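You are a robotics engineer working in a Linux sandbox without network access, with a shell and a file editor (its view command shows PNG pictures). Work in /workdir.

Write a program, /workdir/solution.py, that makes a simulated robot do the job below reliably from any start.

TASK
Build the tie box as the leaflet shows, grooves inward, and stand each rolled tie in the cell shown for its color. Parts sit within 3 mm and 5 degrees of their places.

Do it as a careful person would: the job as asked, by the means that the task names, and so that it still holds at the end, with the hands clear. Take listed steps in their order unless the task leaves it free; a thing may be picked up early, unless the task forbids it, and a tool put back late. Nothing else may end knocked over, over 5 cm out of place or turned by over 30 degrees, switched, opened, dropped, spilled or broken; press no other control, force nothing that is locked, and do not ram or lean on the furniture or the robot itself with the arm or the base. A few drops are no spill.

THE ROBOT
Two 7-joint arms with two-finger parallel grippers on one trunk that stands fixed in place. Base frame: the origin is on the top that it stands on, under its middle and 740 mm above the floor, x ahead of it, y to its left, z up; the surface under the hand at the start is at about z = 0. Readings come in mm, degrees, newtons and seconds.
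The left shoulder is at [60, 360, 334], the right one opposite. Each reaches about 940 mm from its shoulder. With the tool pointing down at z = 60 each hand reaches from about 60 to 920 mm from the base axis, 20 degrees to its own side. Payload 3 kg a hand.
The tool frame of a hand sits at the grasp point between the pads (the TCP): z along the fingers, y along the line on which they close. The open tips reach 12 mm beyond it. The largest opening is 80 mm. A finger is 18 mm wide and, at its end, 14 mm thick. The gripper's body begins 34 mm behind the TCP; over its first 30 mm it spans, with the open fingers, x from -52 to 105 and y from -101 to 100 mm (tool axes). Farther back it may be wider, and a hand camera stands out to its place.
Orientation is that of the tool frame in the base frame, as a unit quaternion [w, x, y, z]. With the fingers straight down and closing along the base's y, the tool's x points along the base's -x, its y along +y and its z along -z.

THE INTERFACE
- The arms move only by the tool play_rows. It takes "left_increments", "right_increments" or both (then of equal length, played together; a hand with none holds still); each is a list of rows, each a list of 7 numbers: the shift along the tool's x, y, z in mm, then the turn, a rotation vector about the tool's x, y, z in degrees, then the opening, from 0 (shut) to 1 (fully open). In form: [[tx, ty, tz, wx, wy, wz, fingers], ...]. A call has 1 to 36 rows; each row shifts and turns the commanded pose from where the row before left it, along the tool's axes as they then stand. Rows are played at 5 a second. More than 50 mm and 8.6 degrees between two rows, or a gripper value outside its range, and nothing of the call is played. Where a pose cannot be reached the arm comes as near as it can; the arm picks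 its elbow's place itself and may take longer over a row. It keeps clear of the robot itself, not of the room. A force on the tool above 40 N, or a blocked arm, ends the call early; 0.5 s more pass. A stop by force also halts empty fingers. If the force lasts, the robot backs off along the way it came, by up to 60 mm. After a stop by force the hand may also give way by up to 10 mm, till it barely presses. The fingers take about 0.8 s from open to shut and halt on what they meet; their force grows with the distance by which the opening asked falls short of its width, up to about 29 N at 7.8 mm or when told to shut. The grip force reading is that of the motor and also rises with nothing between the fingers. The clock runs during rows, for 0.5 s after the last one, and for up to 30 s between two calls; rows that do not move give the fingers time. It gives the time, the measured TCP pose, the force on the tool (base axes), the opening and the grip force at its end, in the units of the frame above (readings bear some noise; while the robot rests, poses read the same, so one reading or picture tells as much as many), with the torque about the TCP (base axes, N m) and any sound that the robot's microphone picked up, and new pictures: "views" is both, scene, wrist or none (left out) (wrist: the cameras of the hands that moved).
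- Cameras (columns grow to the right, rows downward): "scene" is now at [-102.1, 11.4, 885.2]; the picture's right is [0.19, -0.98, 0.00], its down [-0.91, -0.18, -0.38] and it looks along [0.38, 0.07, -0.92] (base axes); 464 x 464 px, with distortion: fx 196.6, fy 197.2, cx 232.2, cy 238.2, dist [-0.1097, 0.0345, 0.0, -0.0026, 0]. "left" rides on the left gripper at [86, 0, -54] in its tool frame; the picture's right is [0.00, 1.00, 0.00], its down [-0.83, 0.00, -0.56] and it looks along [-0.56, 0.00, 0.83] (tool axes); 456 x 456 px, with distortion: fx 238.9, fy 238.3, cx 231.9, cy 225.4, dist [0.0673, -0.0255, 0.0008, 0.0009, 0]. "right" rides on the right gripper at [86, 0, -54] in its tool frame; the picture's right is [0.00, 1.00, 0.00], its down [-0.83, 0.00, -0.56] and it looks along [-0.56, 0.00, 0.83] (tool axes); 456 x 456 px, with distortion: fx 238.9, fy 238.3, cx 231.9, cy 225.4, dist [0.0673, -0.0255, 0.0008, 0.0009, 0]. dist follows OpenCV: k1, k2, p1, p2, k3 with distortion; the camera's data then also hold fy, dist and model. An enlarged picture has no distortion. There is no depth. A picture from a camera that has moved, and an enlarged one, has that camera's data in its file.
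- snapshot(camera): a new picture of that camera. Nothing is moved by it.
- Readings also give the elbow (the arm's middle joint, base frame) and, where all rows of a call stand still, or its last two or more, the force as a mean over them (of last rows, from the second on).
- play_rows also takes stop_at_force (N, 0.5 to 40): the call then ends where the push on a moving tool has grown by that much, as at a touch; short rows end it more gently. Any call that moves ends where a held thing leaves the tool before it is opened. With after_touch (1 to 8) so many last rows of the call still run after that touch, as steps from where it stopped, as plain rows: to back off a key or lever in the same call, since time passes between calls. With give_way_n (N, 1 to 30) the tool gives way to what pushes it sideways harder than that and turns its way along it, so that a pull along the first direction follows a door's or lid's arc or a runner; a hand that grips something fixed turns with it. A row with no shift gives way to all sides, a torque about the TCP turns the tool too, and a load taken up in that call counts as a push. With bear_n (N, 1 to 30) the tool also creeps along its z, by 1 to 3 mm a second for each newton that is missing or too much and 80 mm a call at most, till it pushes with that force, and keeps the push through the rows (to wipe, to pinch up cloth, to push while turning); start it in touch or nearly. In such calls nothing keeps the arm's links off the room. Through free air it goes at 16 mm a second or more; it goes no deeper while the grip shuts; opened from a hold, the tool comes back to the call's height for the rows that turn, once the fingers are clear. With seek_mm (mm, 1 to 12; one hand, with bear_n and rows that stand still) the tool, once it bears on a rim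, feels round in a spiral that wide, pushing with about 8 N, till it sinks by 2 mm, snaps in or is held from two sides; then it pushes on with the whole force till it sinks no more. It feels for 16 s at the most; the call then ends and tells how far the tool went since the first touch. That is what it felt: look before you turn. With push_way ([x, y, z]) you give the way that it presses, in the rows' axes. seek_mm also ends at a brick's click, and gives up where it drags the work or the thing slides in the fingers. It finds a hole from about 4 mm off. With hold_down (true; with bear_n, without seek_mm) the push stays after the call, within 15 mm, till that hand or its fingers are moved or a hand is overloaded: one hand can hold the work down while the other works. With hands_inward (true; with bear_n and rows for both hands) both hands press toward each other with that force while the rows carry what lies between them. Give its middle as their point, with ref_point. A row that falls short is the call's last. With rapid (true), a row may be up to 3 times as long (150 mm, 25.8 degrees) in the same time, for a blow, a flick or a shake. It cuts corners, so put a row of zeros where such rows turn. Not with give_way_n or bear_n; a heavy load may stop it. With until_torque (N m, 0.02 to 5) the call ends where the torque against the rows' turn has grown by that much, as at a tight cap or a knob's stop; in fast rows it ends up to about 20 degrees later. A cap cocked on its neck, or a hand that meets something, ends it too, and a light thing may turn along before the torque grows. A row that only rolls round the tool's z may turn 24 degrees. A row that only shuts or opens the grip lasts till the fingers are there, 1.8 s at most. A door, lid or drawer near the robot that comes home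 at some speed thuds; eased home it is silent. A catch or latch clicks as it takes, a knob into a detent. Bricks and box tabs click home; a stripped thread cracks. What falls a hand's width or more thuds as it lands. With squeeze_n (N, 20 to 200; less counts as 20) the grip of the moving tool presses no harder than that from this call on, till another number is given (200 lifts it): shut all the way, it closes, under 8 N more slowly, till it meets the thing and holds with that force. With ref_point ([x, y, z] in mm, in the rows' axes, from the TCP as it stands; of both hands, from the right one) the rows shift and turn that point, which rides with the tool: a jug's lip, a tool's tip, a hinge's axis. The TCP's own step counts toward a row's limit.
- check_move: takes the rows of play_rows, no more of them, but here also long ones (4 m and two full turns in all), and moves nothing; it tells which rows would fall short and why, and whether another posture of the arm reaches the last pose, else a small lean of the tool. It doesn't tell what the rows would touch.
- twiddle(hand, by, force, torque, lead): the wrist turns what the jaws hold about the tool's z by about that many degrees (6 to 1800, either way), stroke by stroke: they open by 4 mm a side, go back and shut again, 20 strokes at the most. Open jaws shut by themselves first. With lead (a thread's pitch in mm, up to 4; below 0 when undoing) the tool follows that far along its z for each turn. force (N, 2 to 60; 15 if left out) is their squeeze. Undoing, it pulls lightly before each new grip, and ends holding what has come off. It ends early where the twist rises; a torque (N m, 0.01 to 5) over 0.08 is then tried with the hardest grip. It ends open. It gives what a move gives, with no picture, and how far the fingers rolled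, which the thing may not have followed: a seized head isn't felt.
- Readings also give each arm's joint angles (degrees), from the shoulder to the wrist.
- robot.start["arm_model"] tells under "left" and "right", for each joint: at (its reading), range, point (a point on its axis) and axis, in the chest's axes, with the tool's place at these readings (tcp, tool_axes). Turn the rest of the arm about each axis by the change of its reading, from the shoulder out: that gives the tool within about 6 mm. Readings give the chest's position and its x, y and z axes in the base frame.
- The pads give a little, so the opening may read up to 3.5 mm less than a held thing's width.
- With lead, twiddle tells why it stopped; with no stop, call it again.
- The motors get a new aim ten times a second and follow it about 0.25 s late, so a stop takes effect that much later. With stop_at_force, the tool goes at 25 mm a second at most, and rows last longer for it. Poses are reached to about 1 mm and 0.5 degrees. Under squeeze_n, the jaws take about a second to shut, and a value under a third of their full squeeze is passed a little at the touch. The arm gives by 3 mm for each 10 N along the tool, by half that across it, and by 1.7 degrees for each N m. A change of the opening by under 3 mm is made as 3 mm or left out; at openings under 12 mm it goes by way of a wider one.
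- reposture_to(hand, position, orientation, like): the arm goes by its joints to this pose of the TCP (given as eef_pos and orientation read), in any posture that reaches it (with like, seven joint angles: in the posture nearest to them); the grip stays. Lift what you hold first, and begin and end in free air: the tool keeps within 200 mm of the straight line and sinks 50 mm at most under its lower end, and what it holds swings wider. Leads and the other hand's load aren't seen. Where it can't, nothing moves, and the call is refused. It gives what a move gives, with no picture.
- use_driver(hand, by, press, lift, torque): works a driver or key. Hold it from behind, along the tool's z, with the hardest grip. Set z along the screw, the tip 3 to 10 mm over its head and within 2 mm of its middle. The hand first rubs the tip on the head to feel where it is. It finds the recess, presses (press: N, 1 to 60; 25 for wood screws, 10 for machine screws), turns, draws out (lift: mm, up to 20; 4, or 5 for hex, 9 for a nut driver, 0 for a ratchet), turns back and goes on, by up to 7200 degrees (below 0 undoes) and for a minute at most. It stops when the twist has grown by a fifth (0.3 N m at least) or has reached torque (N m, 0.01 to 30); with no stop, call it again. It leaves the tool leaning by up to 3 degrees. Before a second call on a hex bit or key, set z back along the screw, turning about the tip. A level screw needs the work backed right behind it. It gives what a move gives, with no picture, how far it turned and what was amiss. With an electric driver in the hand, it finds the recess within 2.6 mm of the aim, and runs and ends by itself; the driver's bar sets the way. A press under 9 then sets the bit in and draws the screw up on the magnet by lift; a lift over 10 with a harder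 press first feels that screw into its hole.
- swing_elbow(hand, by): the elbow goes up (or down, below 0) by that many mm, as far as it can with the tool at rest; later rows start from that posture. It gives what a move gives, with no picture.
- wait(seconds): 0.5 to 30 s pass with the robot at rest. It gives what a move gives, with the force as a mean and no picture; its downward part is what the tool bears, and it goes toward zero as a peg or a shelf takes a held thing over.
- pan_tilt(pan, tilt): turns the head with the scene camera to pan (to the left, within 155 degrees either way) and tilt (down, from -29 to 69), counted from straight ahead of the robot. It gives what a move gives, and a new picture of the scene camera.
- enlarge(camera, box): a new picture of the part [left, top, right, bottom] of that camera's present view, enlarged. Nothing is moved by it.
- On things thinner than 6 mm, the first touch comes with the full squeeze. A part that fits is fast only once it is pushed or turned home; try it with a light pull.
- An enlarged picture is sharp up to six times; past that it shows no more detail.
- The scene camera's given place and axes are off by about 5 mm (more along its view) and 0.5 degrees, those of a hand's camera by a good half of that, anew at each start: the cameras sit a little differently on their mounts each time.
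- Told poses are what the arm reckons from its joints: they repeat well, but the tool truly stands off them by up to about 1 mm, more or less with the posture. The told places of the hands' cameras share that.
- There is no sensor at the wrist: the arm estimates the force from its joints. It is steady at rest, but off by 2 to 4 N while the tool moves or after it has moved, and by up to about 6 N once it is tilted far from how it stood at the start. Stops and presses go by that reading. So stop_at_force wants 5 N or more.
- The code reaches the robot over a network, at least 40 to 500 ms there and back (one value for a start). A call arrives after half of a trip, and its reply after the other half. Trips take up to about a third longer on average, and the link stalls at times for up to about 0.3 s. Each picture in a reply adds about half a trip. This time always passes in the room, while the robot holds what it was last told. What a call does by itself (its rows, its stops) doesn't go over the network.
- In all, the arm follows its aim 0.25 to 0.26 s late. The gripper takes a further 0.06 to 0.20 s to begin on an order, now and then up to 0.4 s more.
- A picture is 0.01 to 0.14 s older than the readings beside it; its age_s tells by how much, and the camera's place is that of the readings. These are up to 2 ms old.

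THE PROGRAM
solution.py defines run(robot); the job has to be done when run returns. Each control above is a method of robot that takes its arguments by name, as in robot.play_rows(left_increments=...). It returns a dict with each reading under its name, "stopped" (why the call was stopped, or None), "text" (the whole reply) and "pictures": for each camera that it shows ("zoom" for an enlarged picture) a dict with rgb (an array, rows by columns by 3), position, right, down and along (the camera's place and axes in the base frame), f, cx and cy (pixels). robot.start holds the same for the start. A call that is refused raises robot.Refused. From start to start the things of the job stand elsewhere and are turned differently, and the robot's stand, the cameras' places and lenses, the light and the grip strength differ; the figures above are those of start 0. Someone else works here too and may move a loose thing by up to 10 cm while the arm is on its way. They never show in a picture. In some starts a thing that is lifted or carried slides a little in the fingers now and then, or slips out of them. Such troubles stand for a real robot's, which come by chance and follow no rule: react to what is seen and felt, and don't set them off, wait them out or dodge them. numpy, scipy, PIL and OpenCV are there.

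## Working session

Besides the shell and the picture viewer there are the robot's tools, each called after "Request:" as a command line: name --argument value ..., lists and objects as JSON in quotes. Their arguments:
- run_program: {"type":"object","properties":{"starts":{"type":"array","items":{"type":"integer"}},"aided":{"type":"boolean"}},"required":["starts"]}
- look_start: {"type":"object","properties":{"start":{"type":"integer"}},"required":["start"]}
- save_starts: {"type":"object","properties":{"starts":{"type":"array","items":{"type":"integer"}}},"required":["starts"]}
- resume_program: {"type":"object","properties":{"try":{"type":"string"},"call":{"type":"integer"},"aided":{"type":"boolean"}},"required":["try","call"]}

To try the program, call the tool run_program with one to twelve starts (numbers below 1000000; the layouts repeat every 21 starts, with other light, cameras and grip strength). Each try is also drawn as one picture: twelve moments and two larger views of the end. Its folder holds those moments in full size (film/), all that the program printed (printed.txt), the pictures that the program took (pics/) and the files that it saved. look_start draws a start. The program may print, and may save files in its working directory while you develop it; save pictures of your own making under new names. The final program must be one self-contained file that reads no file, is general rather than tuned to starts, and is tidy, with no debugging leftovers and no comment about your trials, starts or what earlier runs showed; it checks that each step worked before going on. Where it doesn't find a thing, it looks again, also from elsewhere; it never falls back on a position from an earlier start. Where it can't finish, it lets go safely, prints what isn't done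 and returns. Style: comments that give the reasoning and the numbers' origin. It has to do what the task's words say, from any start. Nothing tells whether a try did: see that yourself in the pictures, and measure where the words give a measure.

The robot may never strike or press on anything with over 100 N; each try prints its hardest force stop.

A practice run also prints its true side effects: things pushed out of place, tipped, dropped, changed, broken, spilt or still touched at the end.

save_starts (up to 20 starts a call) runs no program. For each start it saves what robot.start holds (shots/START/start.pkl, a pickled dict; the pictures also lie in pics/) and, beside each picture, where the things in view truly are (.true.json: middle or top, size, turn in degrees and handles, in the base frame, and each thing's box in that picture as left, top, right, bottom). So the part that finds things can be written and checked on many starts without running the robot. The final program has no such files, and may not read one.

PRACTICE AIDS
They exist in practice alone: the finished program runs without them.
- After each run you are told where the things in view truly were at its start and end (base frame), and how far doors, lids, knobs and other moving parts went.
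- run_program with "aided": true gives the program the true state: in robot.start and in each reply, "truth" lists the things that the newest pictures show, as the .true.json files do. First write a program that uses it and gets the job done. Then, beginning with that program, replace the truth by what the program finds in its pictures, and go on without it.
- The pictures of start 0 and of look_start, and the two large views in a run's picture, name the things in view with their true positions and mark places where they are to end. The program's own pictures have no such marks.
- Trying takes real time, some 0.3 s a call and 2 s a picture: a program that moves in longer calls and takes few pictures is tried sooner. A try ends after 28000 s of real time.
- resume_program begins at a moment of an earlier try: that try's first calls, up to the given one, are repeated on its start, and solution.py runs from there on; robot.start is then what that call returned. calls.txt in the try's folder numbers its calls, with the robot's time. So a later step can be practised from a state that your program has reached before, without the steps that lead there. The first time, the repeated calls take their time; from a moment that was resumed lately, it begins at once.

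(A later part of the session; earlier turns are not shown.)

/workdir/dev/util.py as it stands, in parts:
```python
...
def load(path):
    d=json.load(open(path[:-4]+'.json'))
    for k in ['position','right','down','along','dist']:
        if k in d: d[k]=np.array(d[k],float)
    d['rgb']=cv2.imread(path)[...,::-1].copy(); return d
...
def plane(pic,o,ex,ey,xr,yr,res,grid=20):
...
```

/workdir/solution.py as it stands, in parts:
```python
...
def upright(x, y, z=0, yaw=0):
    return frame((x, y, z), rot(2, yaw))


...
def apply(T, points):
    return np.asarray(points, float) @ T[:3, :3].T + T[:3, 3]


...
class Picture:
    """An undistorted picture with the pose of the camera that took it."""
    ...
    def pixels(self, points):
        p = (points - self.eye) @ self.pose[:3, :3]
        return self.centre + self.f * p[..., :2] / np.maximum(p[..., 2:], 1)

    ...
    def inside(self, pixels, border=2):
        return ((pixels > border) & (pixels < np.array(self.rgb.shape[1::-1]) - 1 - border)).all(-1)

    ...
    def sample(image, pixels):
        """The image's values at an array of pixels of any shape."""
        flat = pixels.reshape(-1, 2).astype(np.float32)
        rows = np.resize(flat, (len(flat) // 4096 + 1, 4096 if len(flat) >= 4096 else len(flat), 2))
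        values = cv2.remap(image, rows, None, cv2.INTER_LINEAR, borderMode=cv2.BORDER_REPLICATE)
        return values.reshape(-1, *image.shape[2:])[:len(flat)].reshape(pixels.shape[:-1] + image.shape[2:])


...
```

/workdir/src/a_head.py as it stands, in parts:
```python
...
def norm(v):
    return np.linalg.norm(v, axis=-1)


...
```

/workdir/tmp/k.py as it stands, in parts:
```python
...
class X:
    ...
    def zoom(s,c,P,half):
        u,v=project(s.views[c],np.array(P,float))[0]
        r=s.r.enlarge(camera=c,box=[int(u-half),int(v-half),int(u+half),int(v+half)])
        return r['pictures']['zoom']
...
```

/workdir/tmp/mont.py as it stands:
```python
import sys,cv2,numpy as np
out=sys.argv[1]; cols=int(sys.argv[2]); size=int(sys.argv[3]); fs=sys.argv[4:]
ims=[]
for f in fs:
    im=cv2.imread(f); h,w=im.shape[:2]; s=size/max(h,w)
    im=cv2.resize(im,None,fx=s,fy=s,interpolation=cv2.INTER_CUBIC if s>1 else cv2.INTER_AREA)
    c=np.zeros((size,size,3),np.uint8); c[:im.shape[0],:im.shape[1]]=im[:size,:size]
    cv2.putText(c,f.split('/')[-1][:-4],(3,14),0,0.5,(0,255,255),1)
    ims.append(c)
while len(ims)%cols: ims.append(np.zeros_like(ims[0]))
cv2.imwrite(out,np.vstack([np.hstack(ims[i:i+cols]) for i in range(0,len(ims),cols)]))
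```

View /workdir/tmp/m.png

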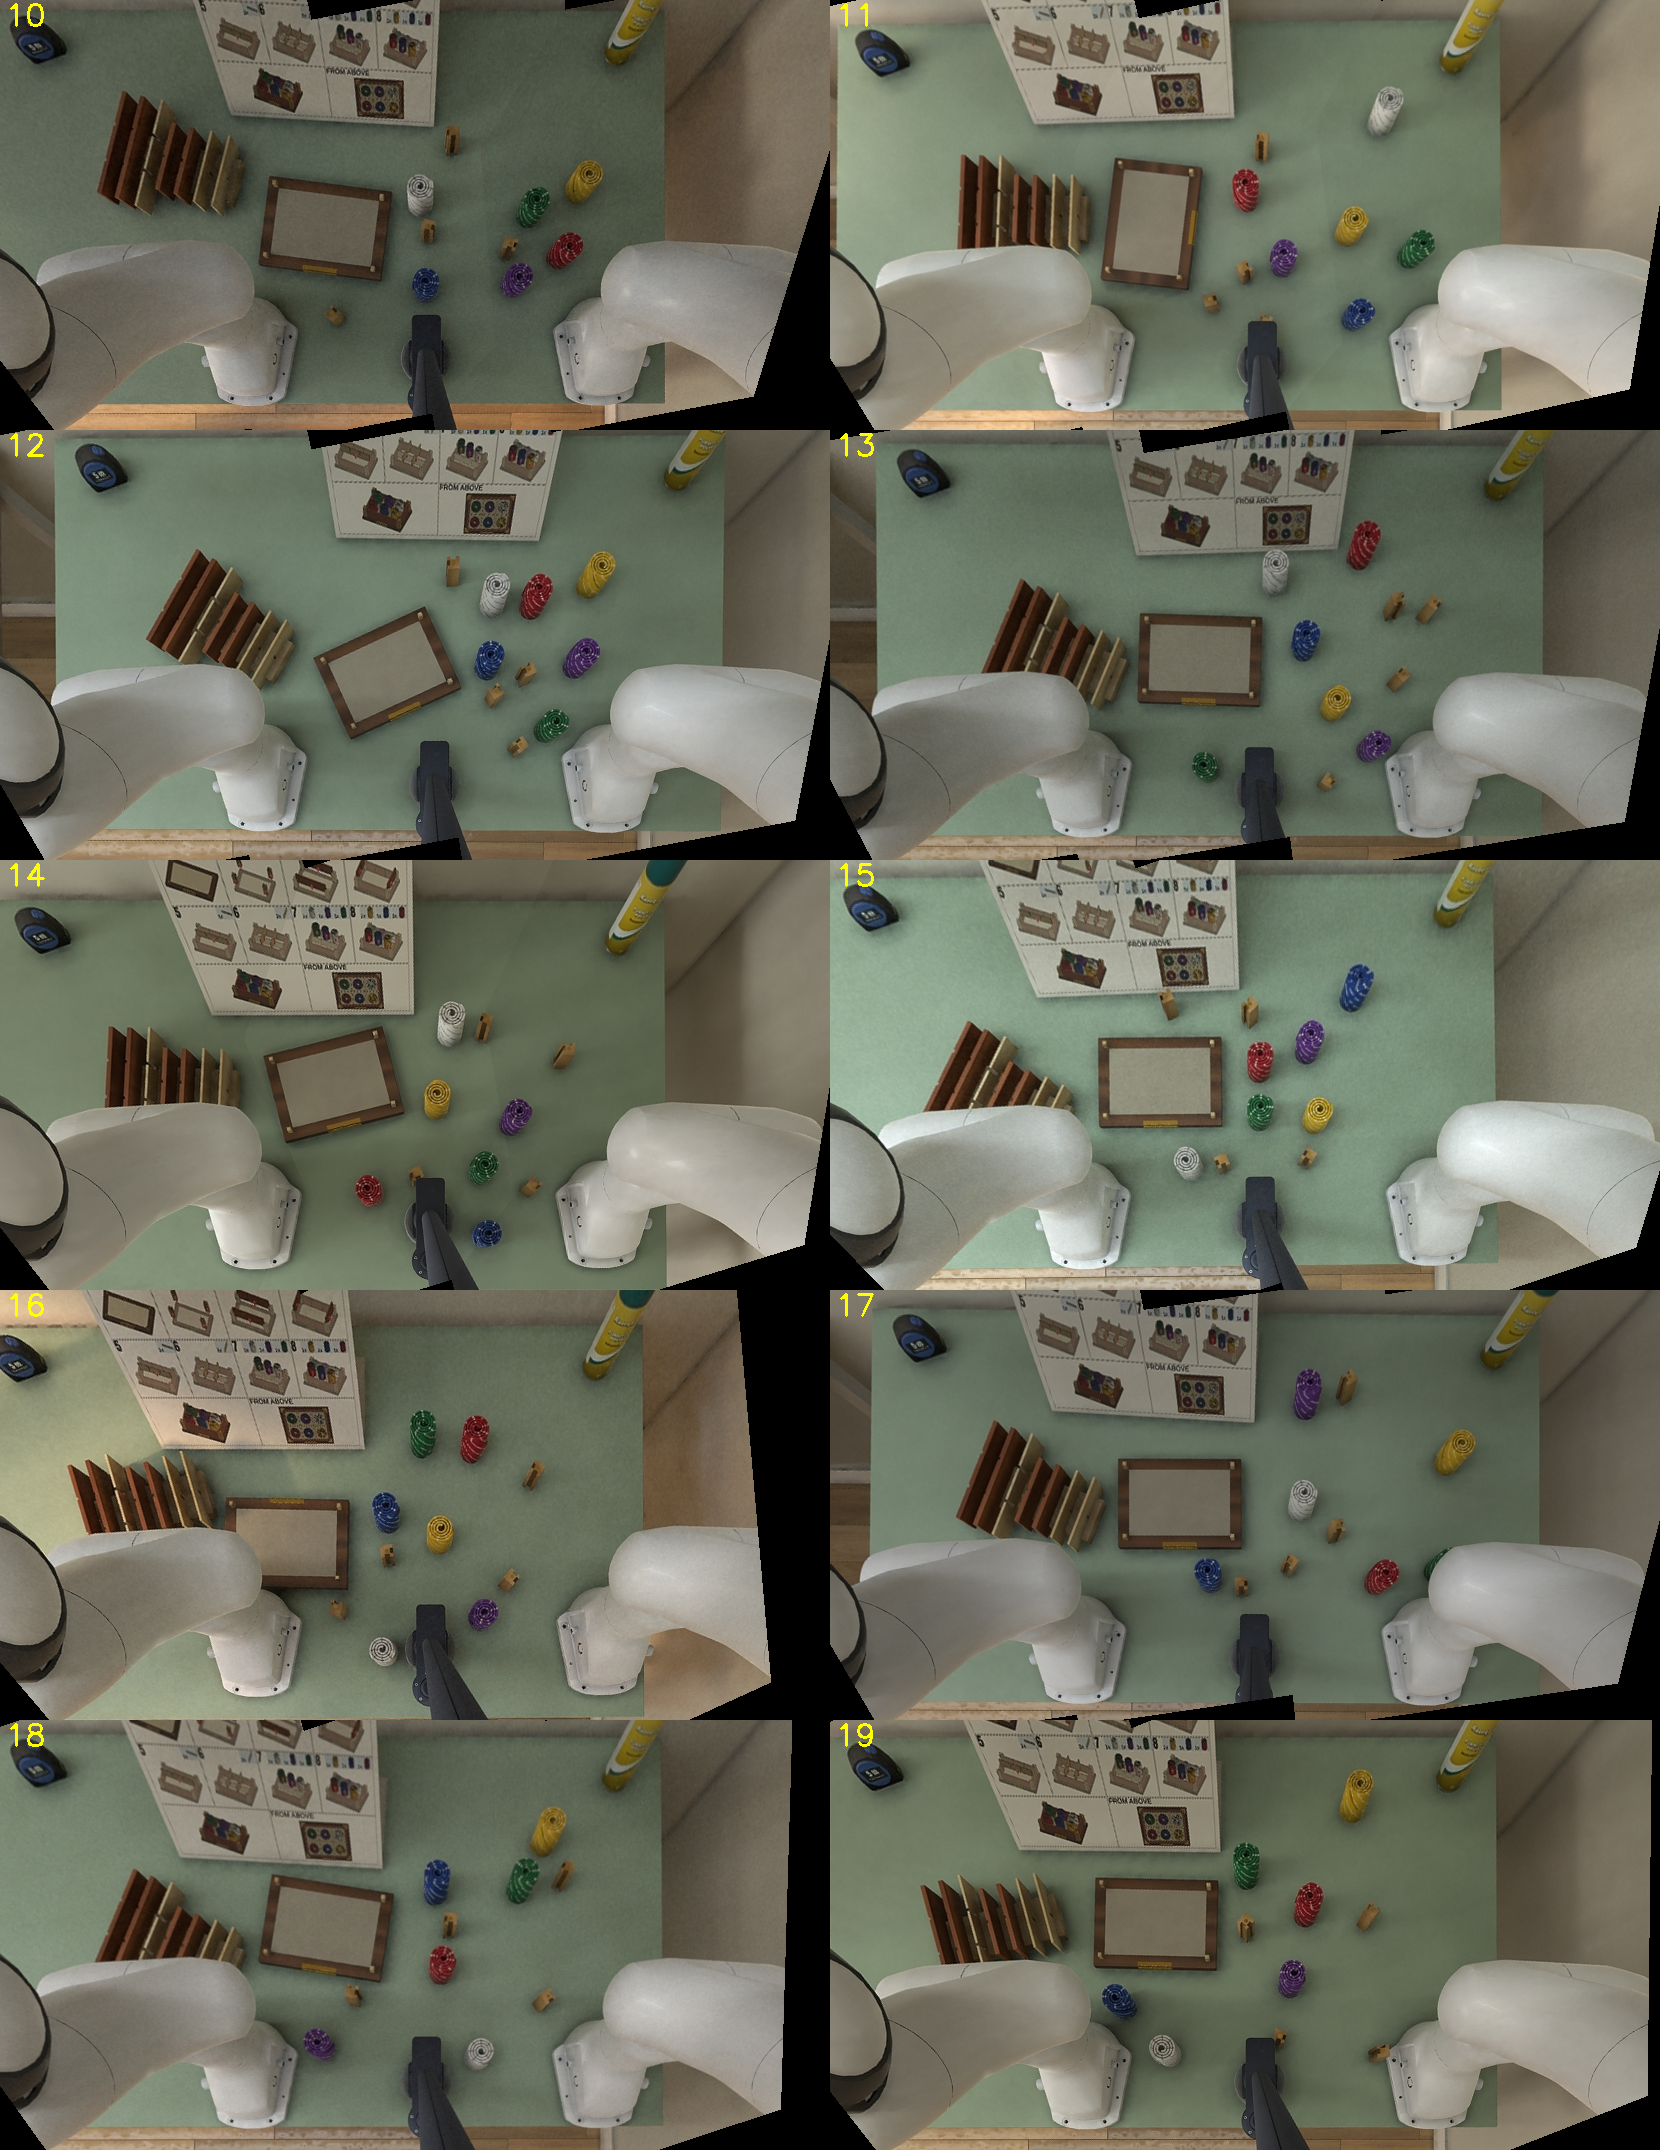

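```bash
cd /workdir && ls runs/009_start10 && python - <<'E'
import json
d=json.load(open('shots/10/pics/000_scene.true.json'))
print(type(d), str(d)[:700])
E
python tmp/mont.py tmp/m.png 4 456 runs/004_start2/pics/{006,013,026,028,032,033,036}*.png runs/007_start2/pics/011*.png
```

```text
calls.txt
film
film.png
pics
printed.txt
solution.py
<class 'dict'> {'time_s': 0.0, 'things': [{'name': 'tie box base', 'centre': [270.0, 206.0, 16.0], 'size': [253.0, 182.0, 32.0], 'yaw': -97.0, 'tilt': 0, 'foot_top_z': [0.0, 32.0], 'box': [155, 247, 237, 311]}, {'name': 'corner post', 'centre': [256.0, -5.0, 30.0], 'size': [24.0, 24.0, 60.0], 'yaw': 164.0, 'tilt': 0, 'foot_top_z': [0.0, 60.0], 'box': [248, 282, 258, 296]}, {'name': 'corner post', 'centre': [438.0, -53.0, 30.0], 'size': [24.0, 24.0, 60.0], 'yaw': 95.0, 'tilt': 0, 'foot_top_z': [0.0, 60.0], 'box': [268, 240, 277, 254]}, {'name': 'corner post', 'centre': [86.0, 183.0, 30.0], 'size': [24.0, 24.0, 60.0], 'yaw': -39.0, 'tilt': 0, 'foot_top_z': [0.0, 60.0], 'box': [182, 319, 195, 333]}, {'name': 
```

View /workdir/tmp/m.png

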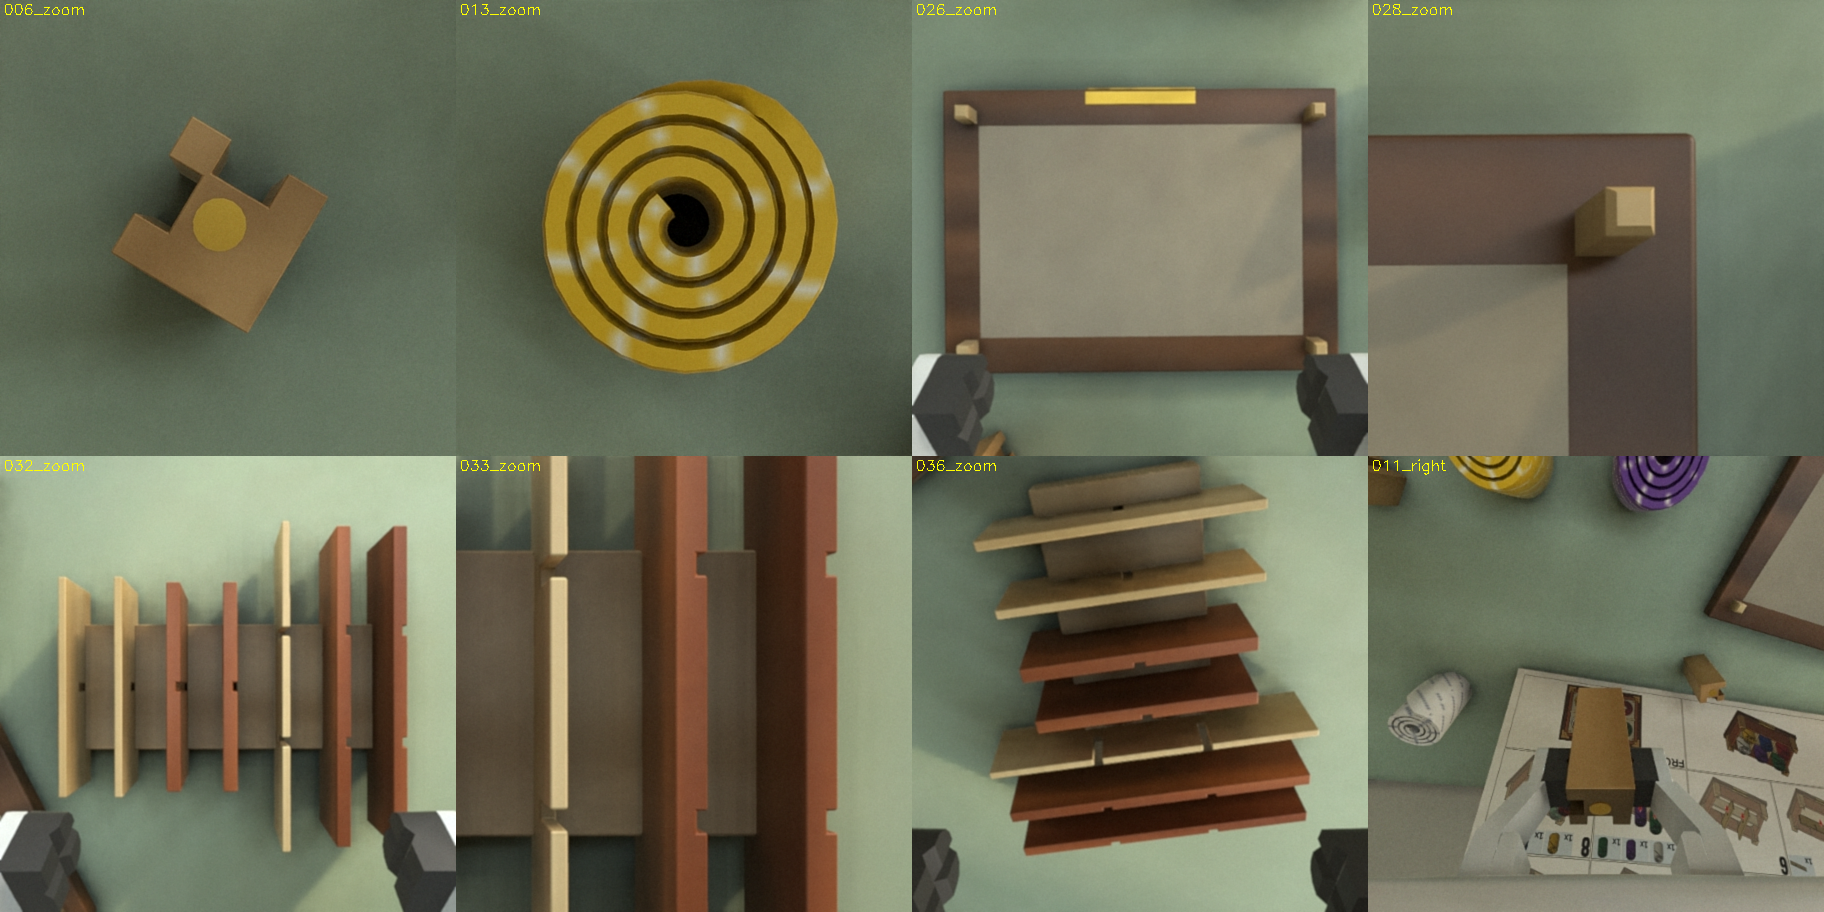

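```bash
cd /workdir && cat > build.sh <<'E'
#!/bin/sh
# usage: build.sh [tail files...]  (default: all of src)
cd /workdir && cat src/*.py "$@" > solution.py
cat src/*.py > dev/lib.py
E
chmod +x build.sh && ./build.sh && cat > dev/truth.py <<'E'
import json,glob,pickle,numpy as np
def truth(s):
    out=[]
    for f in glob.glob(f'/workdir/shots/{s}/pics/*.true.json'):
        for t in json.load(open(f))['things']:
            if not any(t['name']==o['name'] and np.allclose(t['centre'],o['centre']) for o in out): out.append(t)
    return out
def start(s): return pickle.load(open(f'/workdir/shots/{s}/start.pkl','rb'))
def tiles(s): return sorted(glob.glob(glob.glob(f'/workdir/runs/00[89]_start{s}')[0]+'/pics/*zoom.png'))
E
cat > tmp/col.py <<'E'
import sys; sys.path.insert(0,'dev')
from util import *; from truth import *; from lib import *
from collections import defaultdict
rng=np.random.default_rng(0)
S=defaultdict(list); names=set()
for s in range(20):
    ps=[Picture(load(f)) for f in tiles(s)]
    tr=truth(s); names|={t['name'] for t in tr}
    row=[]
    for p in ps:
        img=cv2.GaussianBlur(p.rgb,(0,0),1.)
        P=np.c_[rng.uniform(0,600,4000),rng.uniform(-550,700,4000),np.zeros(4000)]
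        uv=p.pixels(P); c=p.sample(img,uv[p.inside(uv)])
        g=c[(c[:,1]>1.05*c[:,0])&(c[:,1]>1.03*c[:,2])]
        table=np.median(g,0); row.append(table)
        def add(n,P):
            uv=p.pixels(P)
            if p.inside(uv).all(): S[n].append(np.median(p.sample(img,uv),0)/table)
        for t in tr:
            T=upright(*t['centre'][:2],0,t['yaw']); n=t['name']
            if 'silk' in n:
                a=rng.uniform(0,360,100); r=rng.uniform(8,20,100)
                add(n+' top',apply(T,np.c_[r*np.cos(a),r*np.sin(a),0*a+75]))
                add(n+' side',apply(T,np.c_[r*np.cos(a),r*np.sin(a),0*a+5]))
            if 'post' in n:
                add(n,apply(T,np.c_[rng.uniform(-7,7,100),rng.uniform(-7,7,100),rng.uniform(5,55,100)]))
            if 'base' in n:
                add('felt',apply(T,np.c_[rng.uniform(-90,90,100),rng.uniform(-50,50,100),np.full(100,12)]))
                add('rim',apply(T,np.c_[rng.uniform(-90,90,100),rng.uniform(76,84,100),np.full(100,12)]))
            if 'wall' in n or 'divider' in n:
                add(n.split()[1],apply(T,np.c_[rng.uniform(20,60,100),rng.uniform(-1,1,100),rng.uniform(40,54,100)]))
    print(s,*[r.round() for r in row])
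print(names)
for n,v in S.items():
    v=np.log(v); f=np.c_[v[:,0]-v[:,1],v[:,2]-v[:,1],v.mean(1)]
    print(f'{n:22}',len(v),*np.percentile(f,[10,50,90],axis=0).T)
E
python tmp/col.py
```

```text
0 [85. 98. 81.] [ 90. 103.  87.] [ 97. 112.  94.]
1 [80. 92. 75.] [ 90. 102.  83.] [119. 129. 101.]
2 [ 89. 100.  81.] [ 93. 104.  85.] [ 99. 111.  90.]
3 [78. 88. 71.] [80. 91. 74.] [86. 97. 78.]
4 [73. 86. 73.] [74. 87. 75.] [76. 89. 77.]
5 [88. 99. 86.] [ 92. 104.  90.] [ 99. 111.  97.]
6 [104. 118.  99.] [107. 122. 103.] [115. 130. 111.]
7 [ 91. 101.  82.] [ 94. 104.  85.] [103. 115.  94.]
8 [ 93. 116. 101.] [ 98. 121. 107.] [109. 125. 114.]
9 [74. 81. 65.] [83. 90. 74.] [90. 99. 81.]
10 [76. 84. 69.] [79. 88. 73.] [76. 84. 71.]
11 [106. 120.  98.] [109. 123. 102.] [113. 126. 107.]
12 [ 96. 109.  91.] [102. 117. 100.] [109. 125. 107.]
13 [ 89. 102.  85.] [ 95. 109.  92.] [102. 117.  98.]
14 [89. 97. 76.] [ 92. 101.  80.] [90. 98. 77.]
15 [118. 139. 117.] [121. 142. 121.] [129. 152. 130.]
16 [ 98. 107.  88.] [100. 109.  90.] [ 95. 102.  85.]
17 [ 90. 101.  85.] [ 94. 106.  90.] [ 97. 109.  93.]
18 [ 97. 107.  89.] [ 98. 109.  91.] [100. 111.  93.]
19 [ 93. 103.  81.] [ 94. 104.  83.] [ 93. 102.  82.]
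{'corner post', 'purple silk tie', 'yellow silk tie', 'long wall', 'tie box base', 'green silk tie', 'red silk tie', 'cross divider', 'blue silk tie', 'short wall', 'long divider'}
corner post            139 [0.25 0.35 0.39] [-0.45 -0.34 -0.24] [-0.68 -0.39 -0.17]
red silk tie top       33 [1.09 1.18 1.26] [0.17 0.21 0.24] [-0.83 -0.73 -0.64]
red silk tie side      33 [0.76 1.09 1.21] [0.1  0.16 0.22] [-0.82 -0.71 -0.59]
blue silk tie top      36 [-0.28 -0.22 -0.16] [0.65 0.74 0.81] [-0.84 -0.74 -0.61]
blue silk tie side     36 [-0.24 -0.18 -0.1 ] [0.53 0.62 0.7 ] [-0.86 -0.7  -0.58]
yellow silk tie top    31 [0.27 0.33 0.34] [-0.96 -0.85 -0.72] [-0.3  -0.2  -0.15]
yellow silk tie side   33 [0.26 0.32 0.34] [-1.11 -0.95 -0.75] [-0.43 -0.27 -0.19]
green silk tie top     34 [-0.63 -0.58 -0.48] [-0.33 -0.29 -0.26] [-0.92 -0.81 -0.71]
green silk tie side    36 [-0.57 -0.47 -0.37] [-0.3  -0.27 -0.21] [-0.87 -0.73 -0.65]
felt                   22 [0.16 0.17 0.18] [0.   0.02 0.02] [0.06 0.07 0.16]
rim                    24 [0.35 0.44 0.46] [-0.22 -0.17 -0.09] [-0.78 -0.7  -0.45]
divider                113 [0.18 0.27 0.36] [-0.39 -0.25 -0.11] [-0.9  -0.45  0.06]
wall                   138 [0.46 0.67 0.81] [-0.69 -0.45 -0.19] [-1.82 -1.19 -0.45]
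purple silk tie top    8 [0.48 0.52 0.56] [0.75 0.79 0.85] [-0.51 -0.47 -0.43]
purple silk tie side   8 [0.46 0.51 0.55] [0.69 0.78 0.81] [-0.54 -0.48 -0.43]
```

```bash
cd /workdir && cat > tmp/leaf.py <<'E'
import sys; sys.path.insert(0,'dev')
from util import *; import glob
ims=[]
for f in ['runs/004_start2/pics/018*.png','runs/004_start2/pics/021*.png']:
    p=load(glob.glob(f)[0])
    o=np.array([470,99.5,0]); ex=np.array([-10,-423,0.]); ex/=np.linalg.norm(ex)
    back=np.cross([0,0,1],ex); ey=back*.5+np.array([0,0,.866])
    ims.append(plane(p,o,ex,ey,(-240,240),(-20,320),0.55))
cv2.imwrite('tmp/m.png',np.hstack(ims))
E
python tmp/leaf.py
```

```text
(no output)
```

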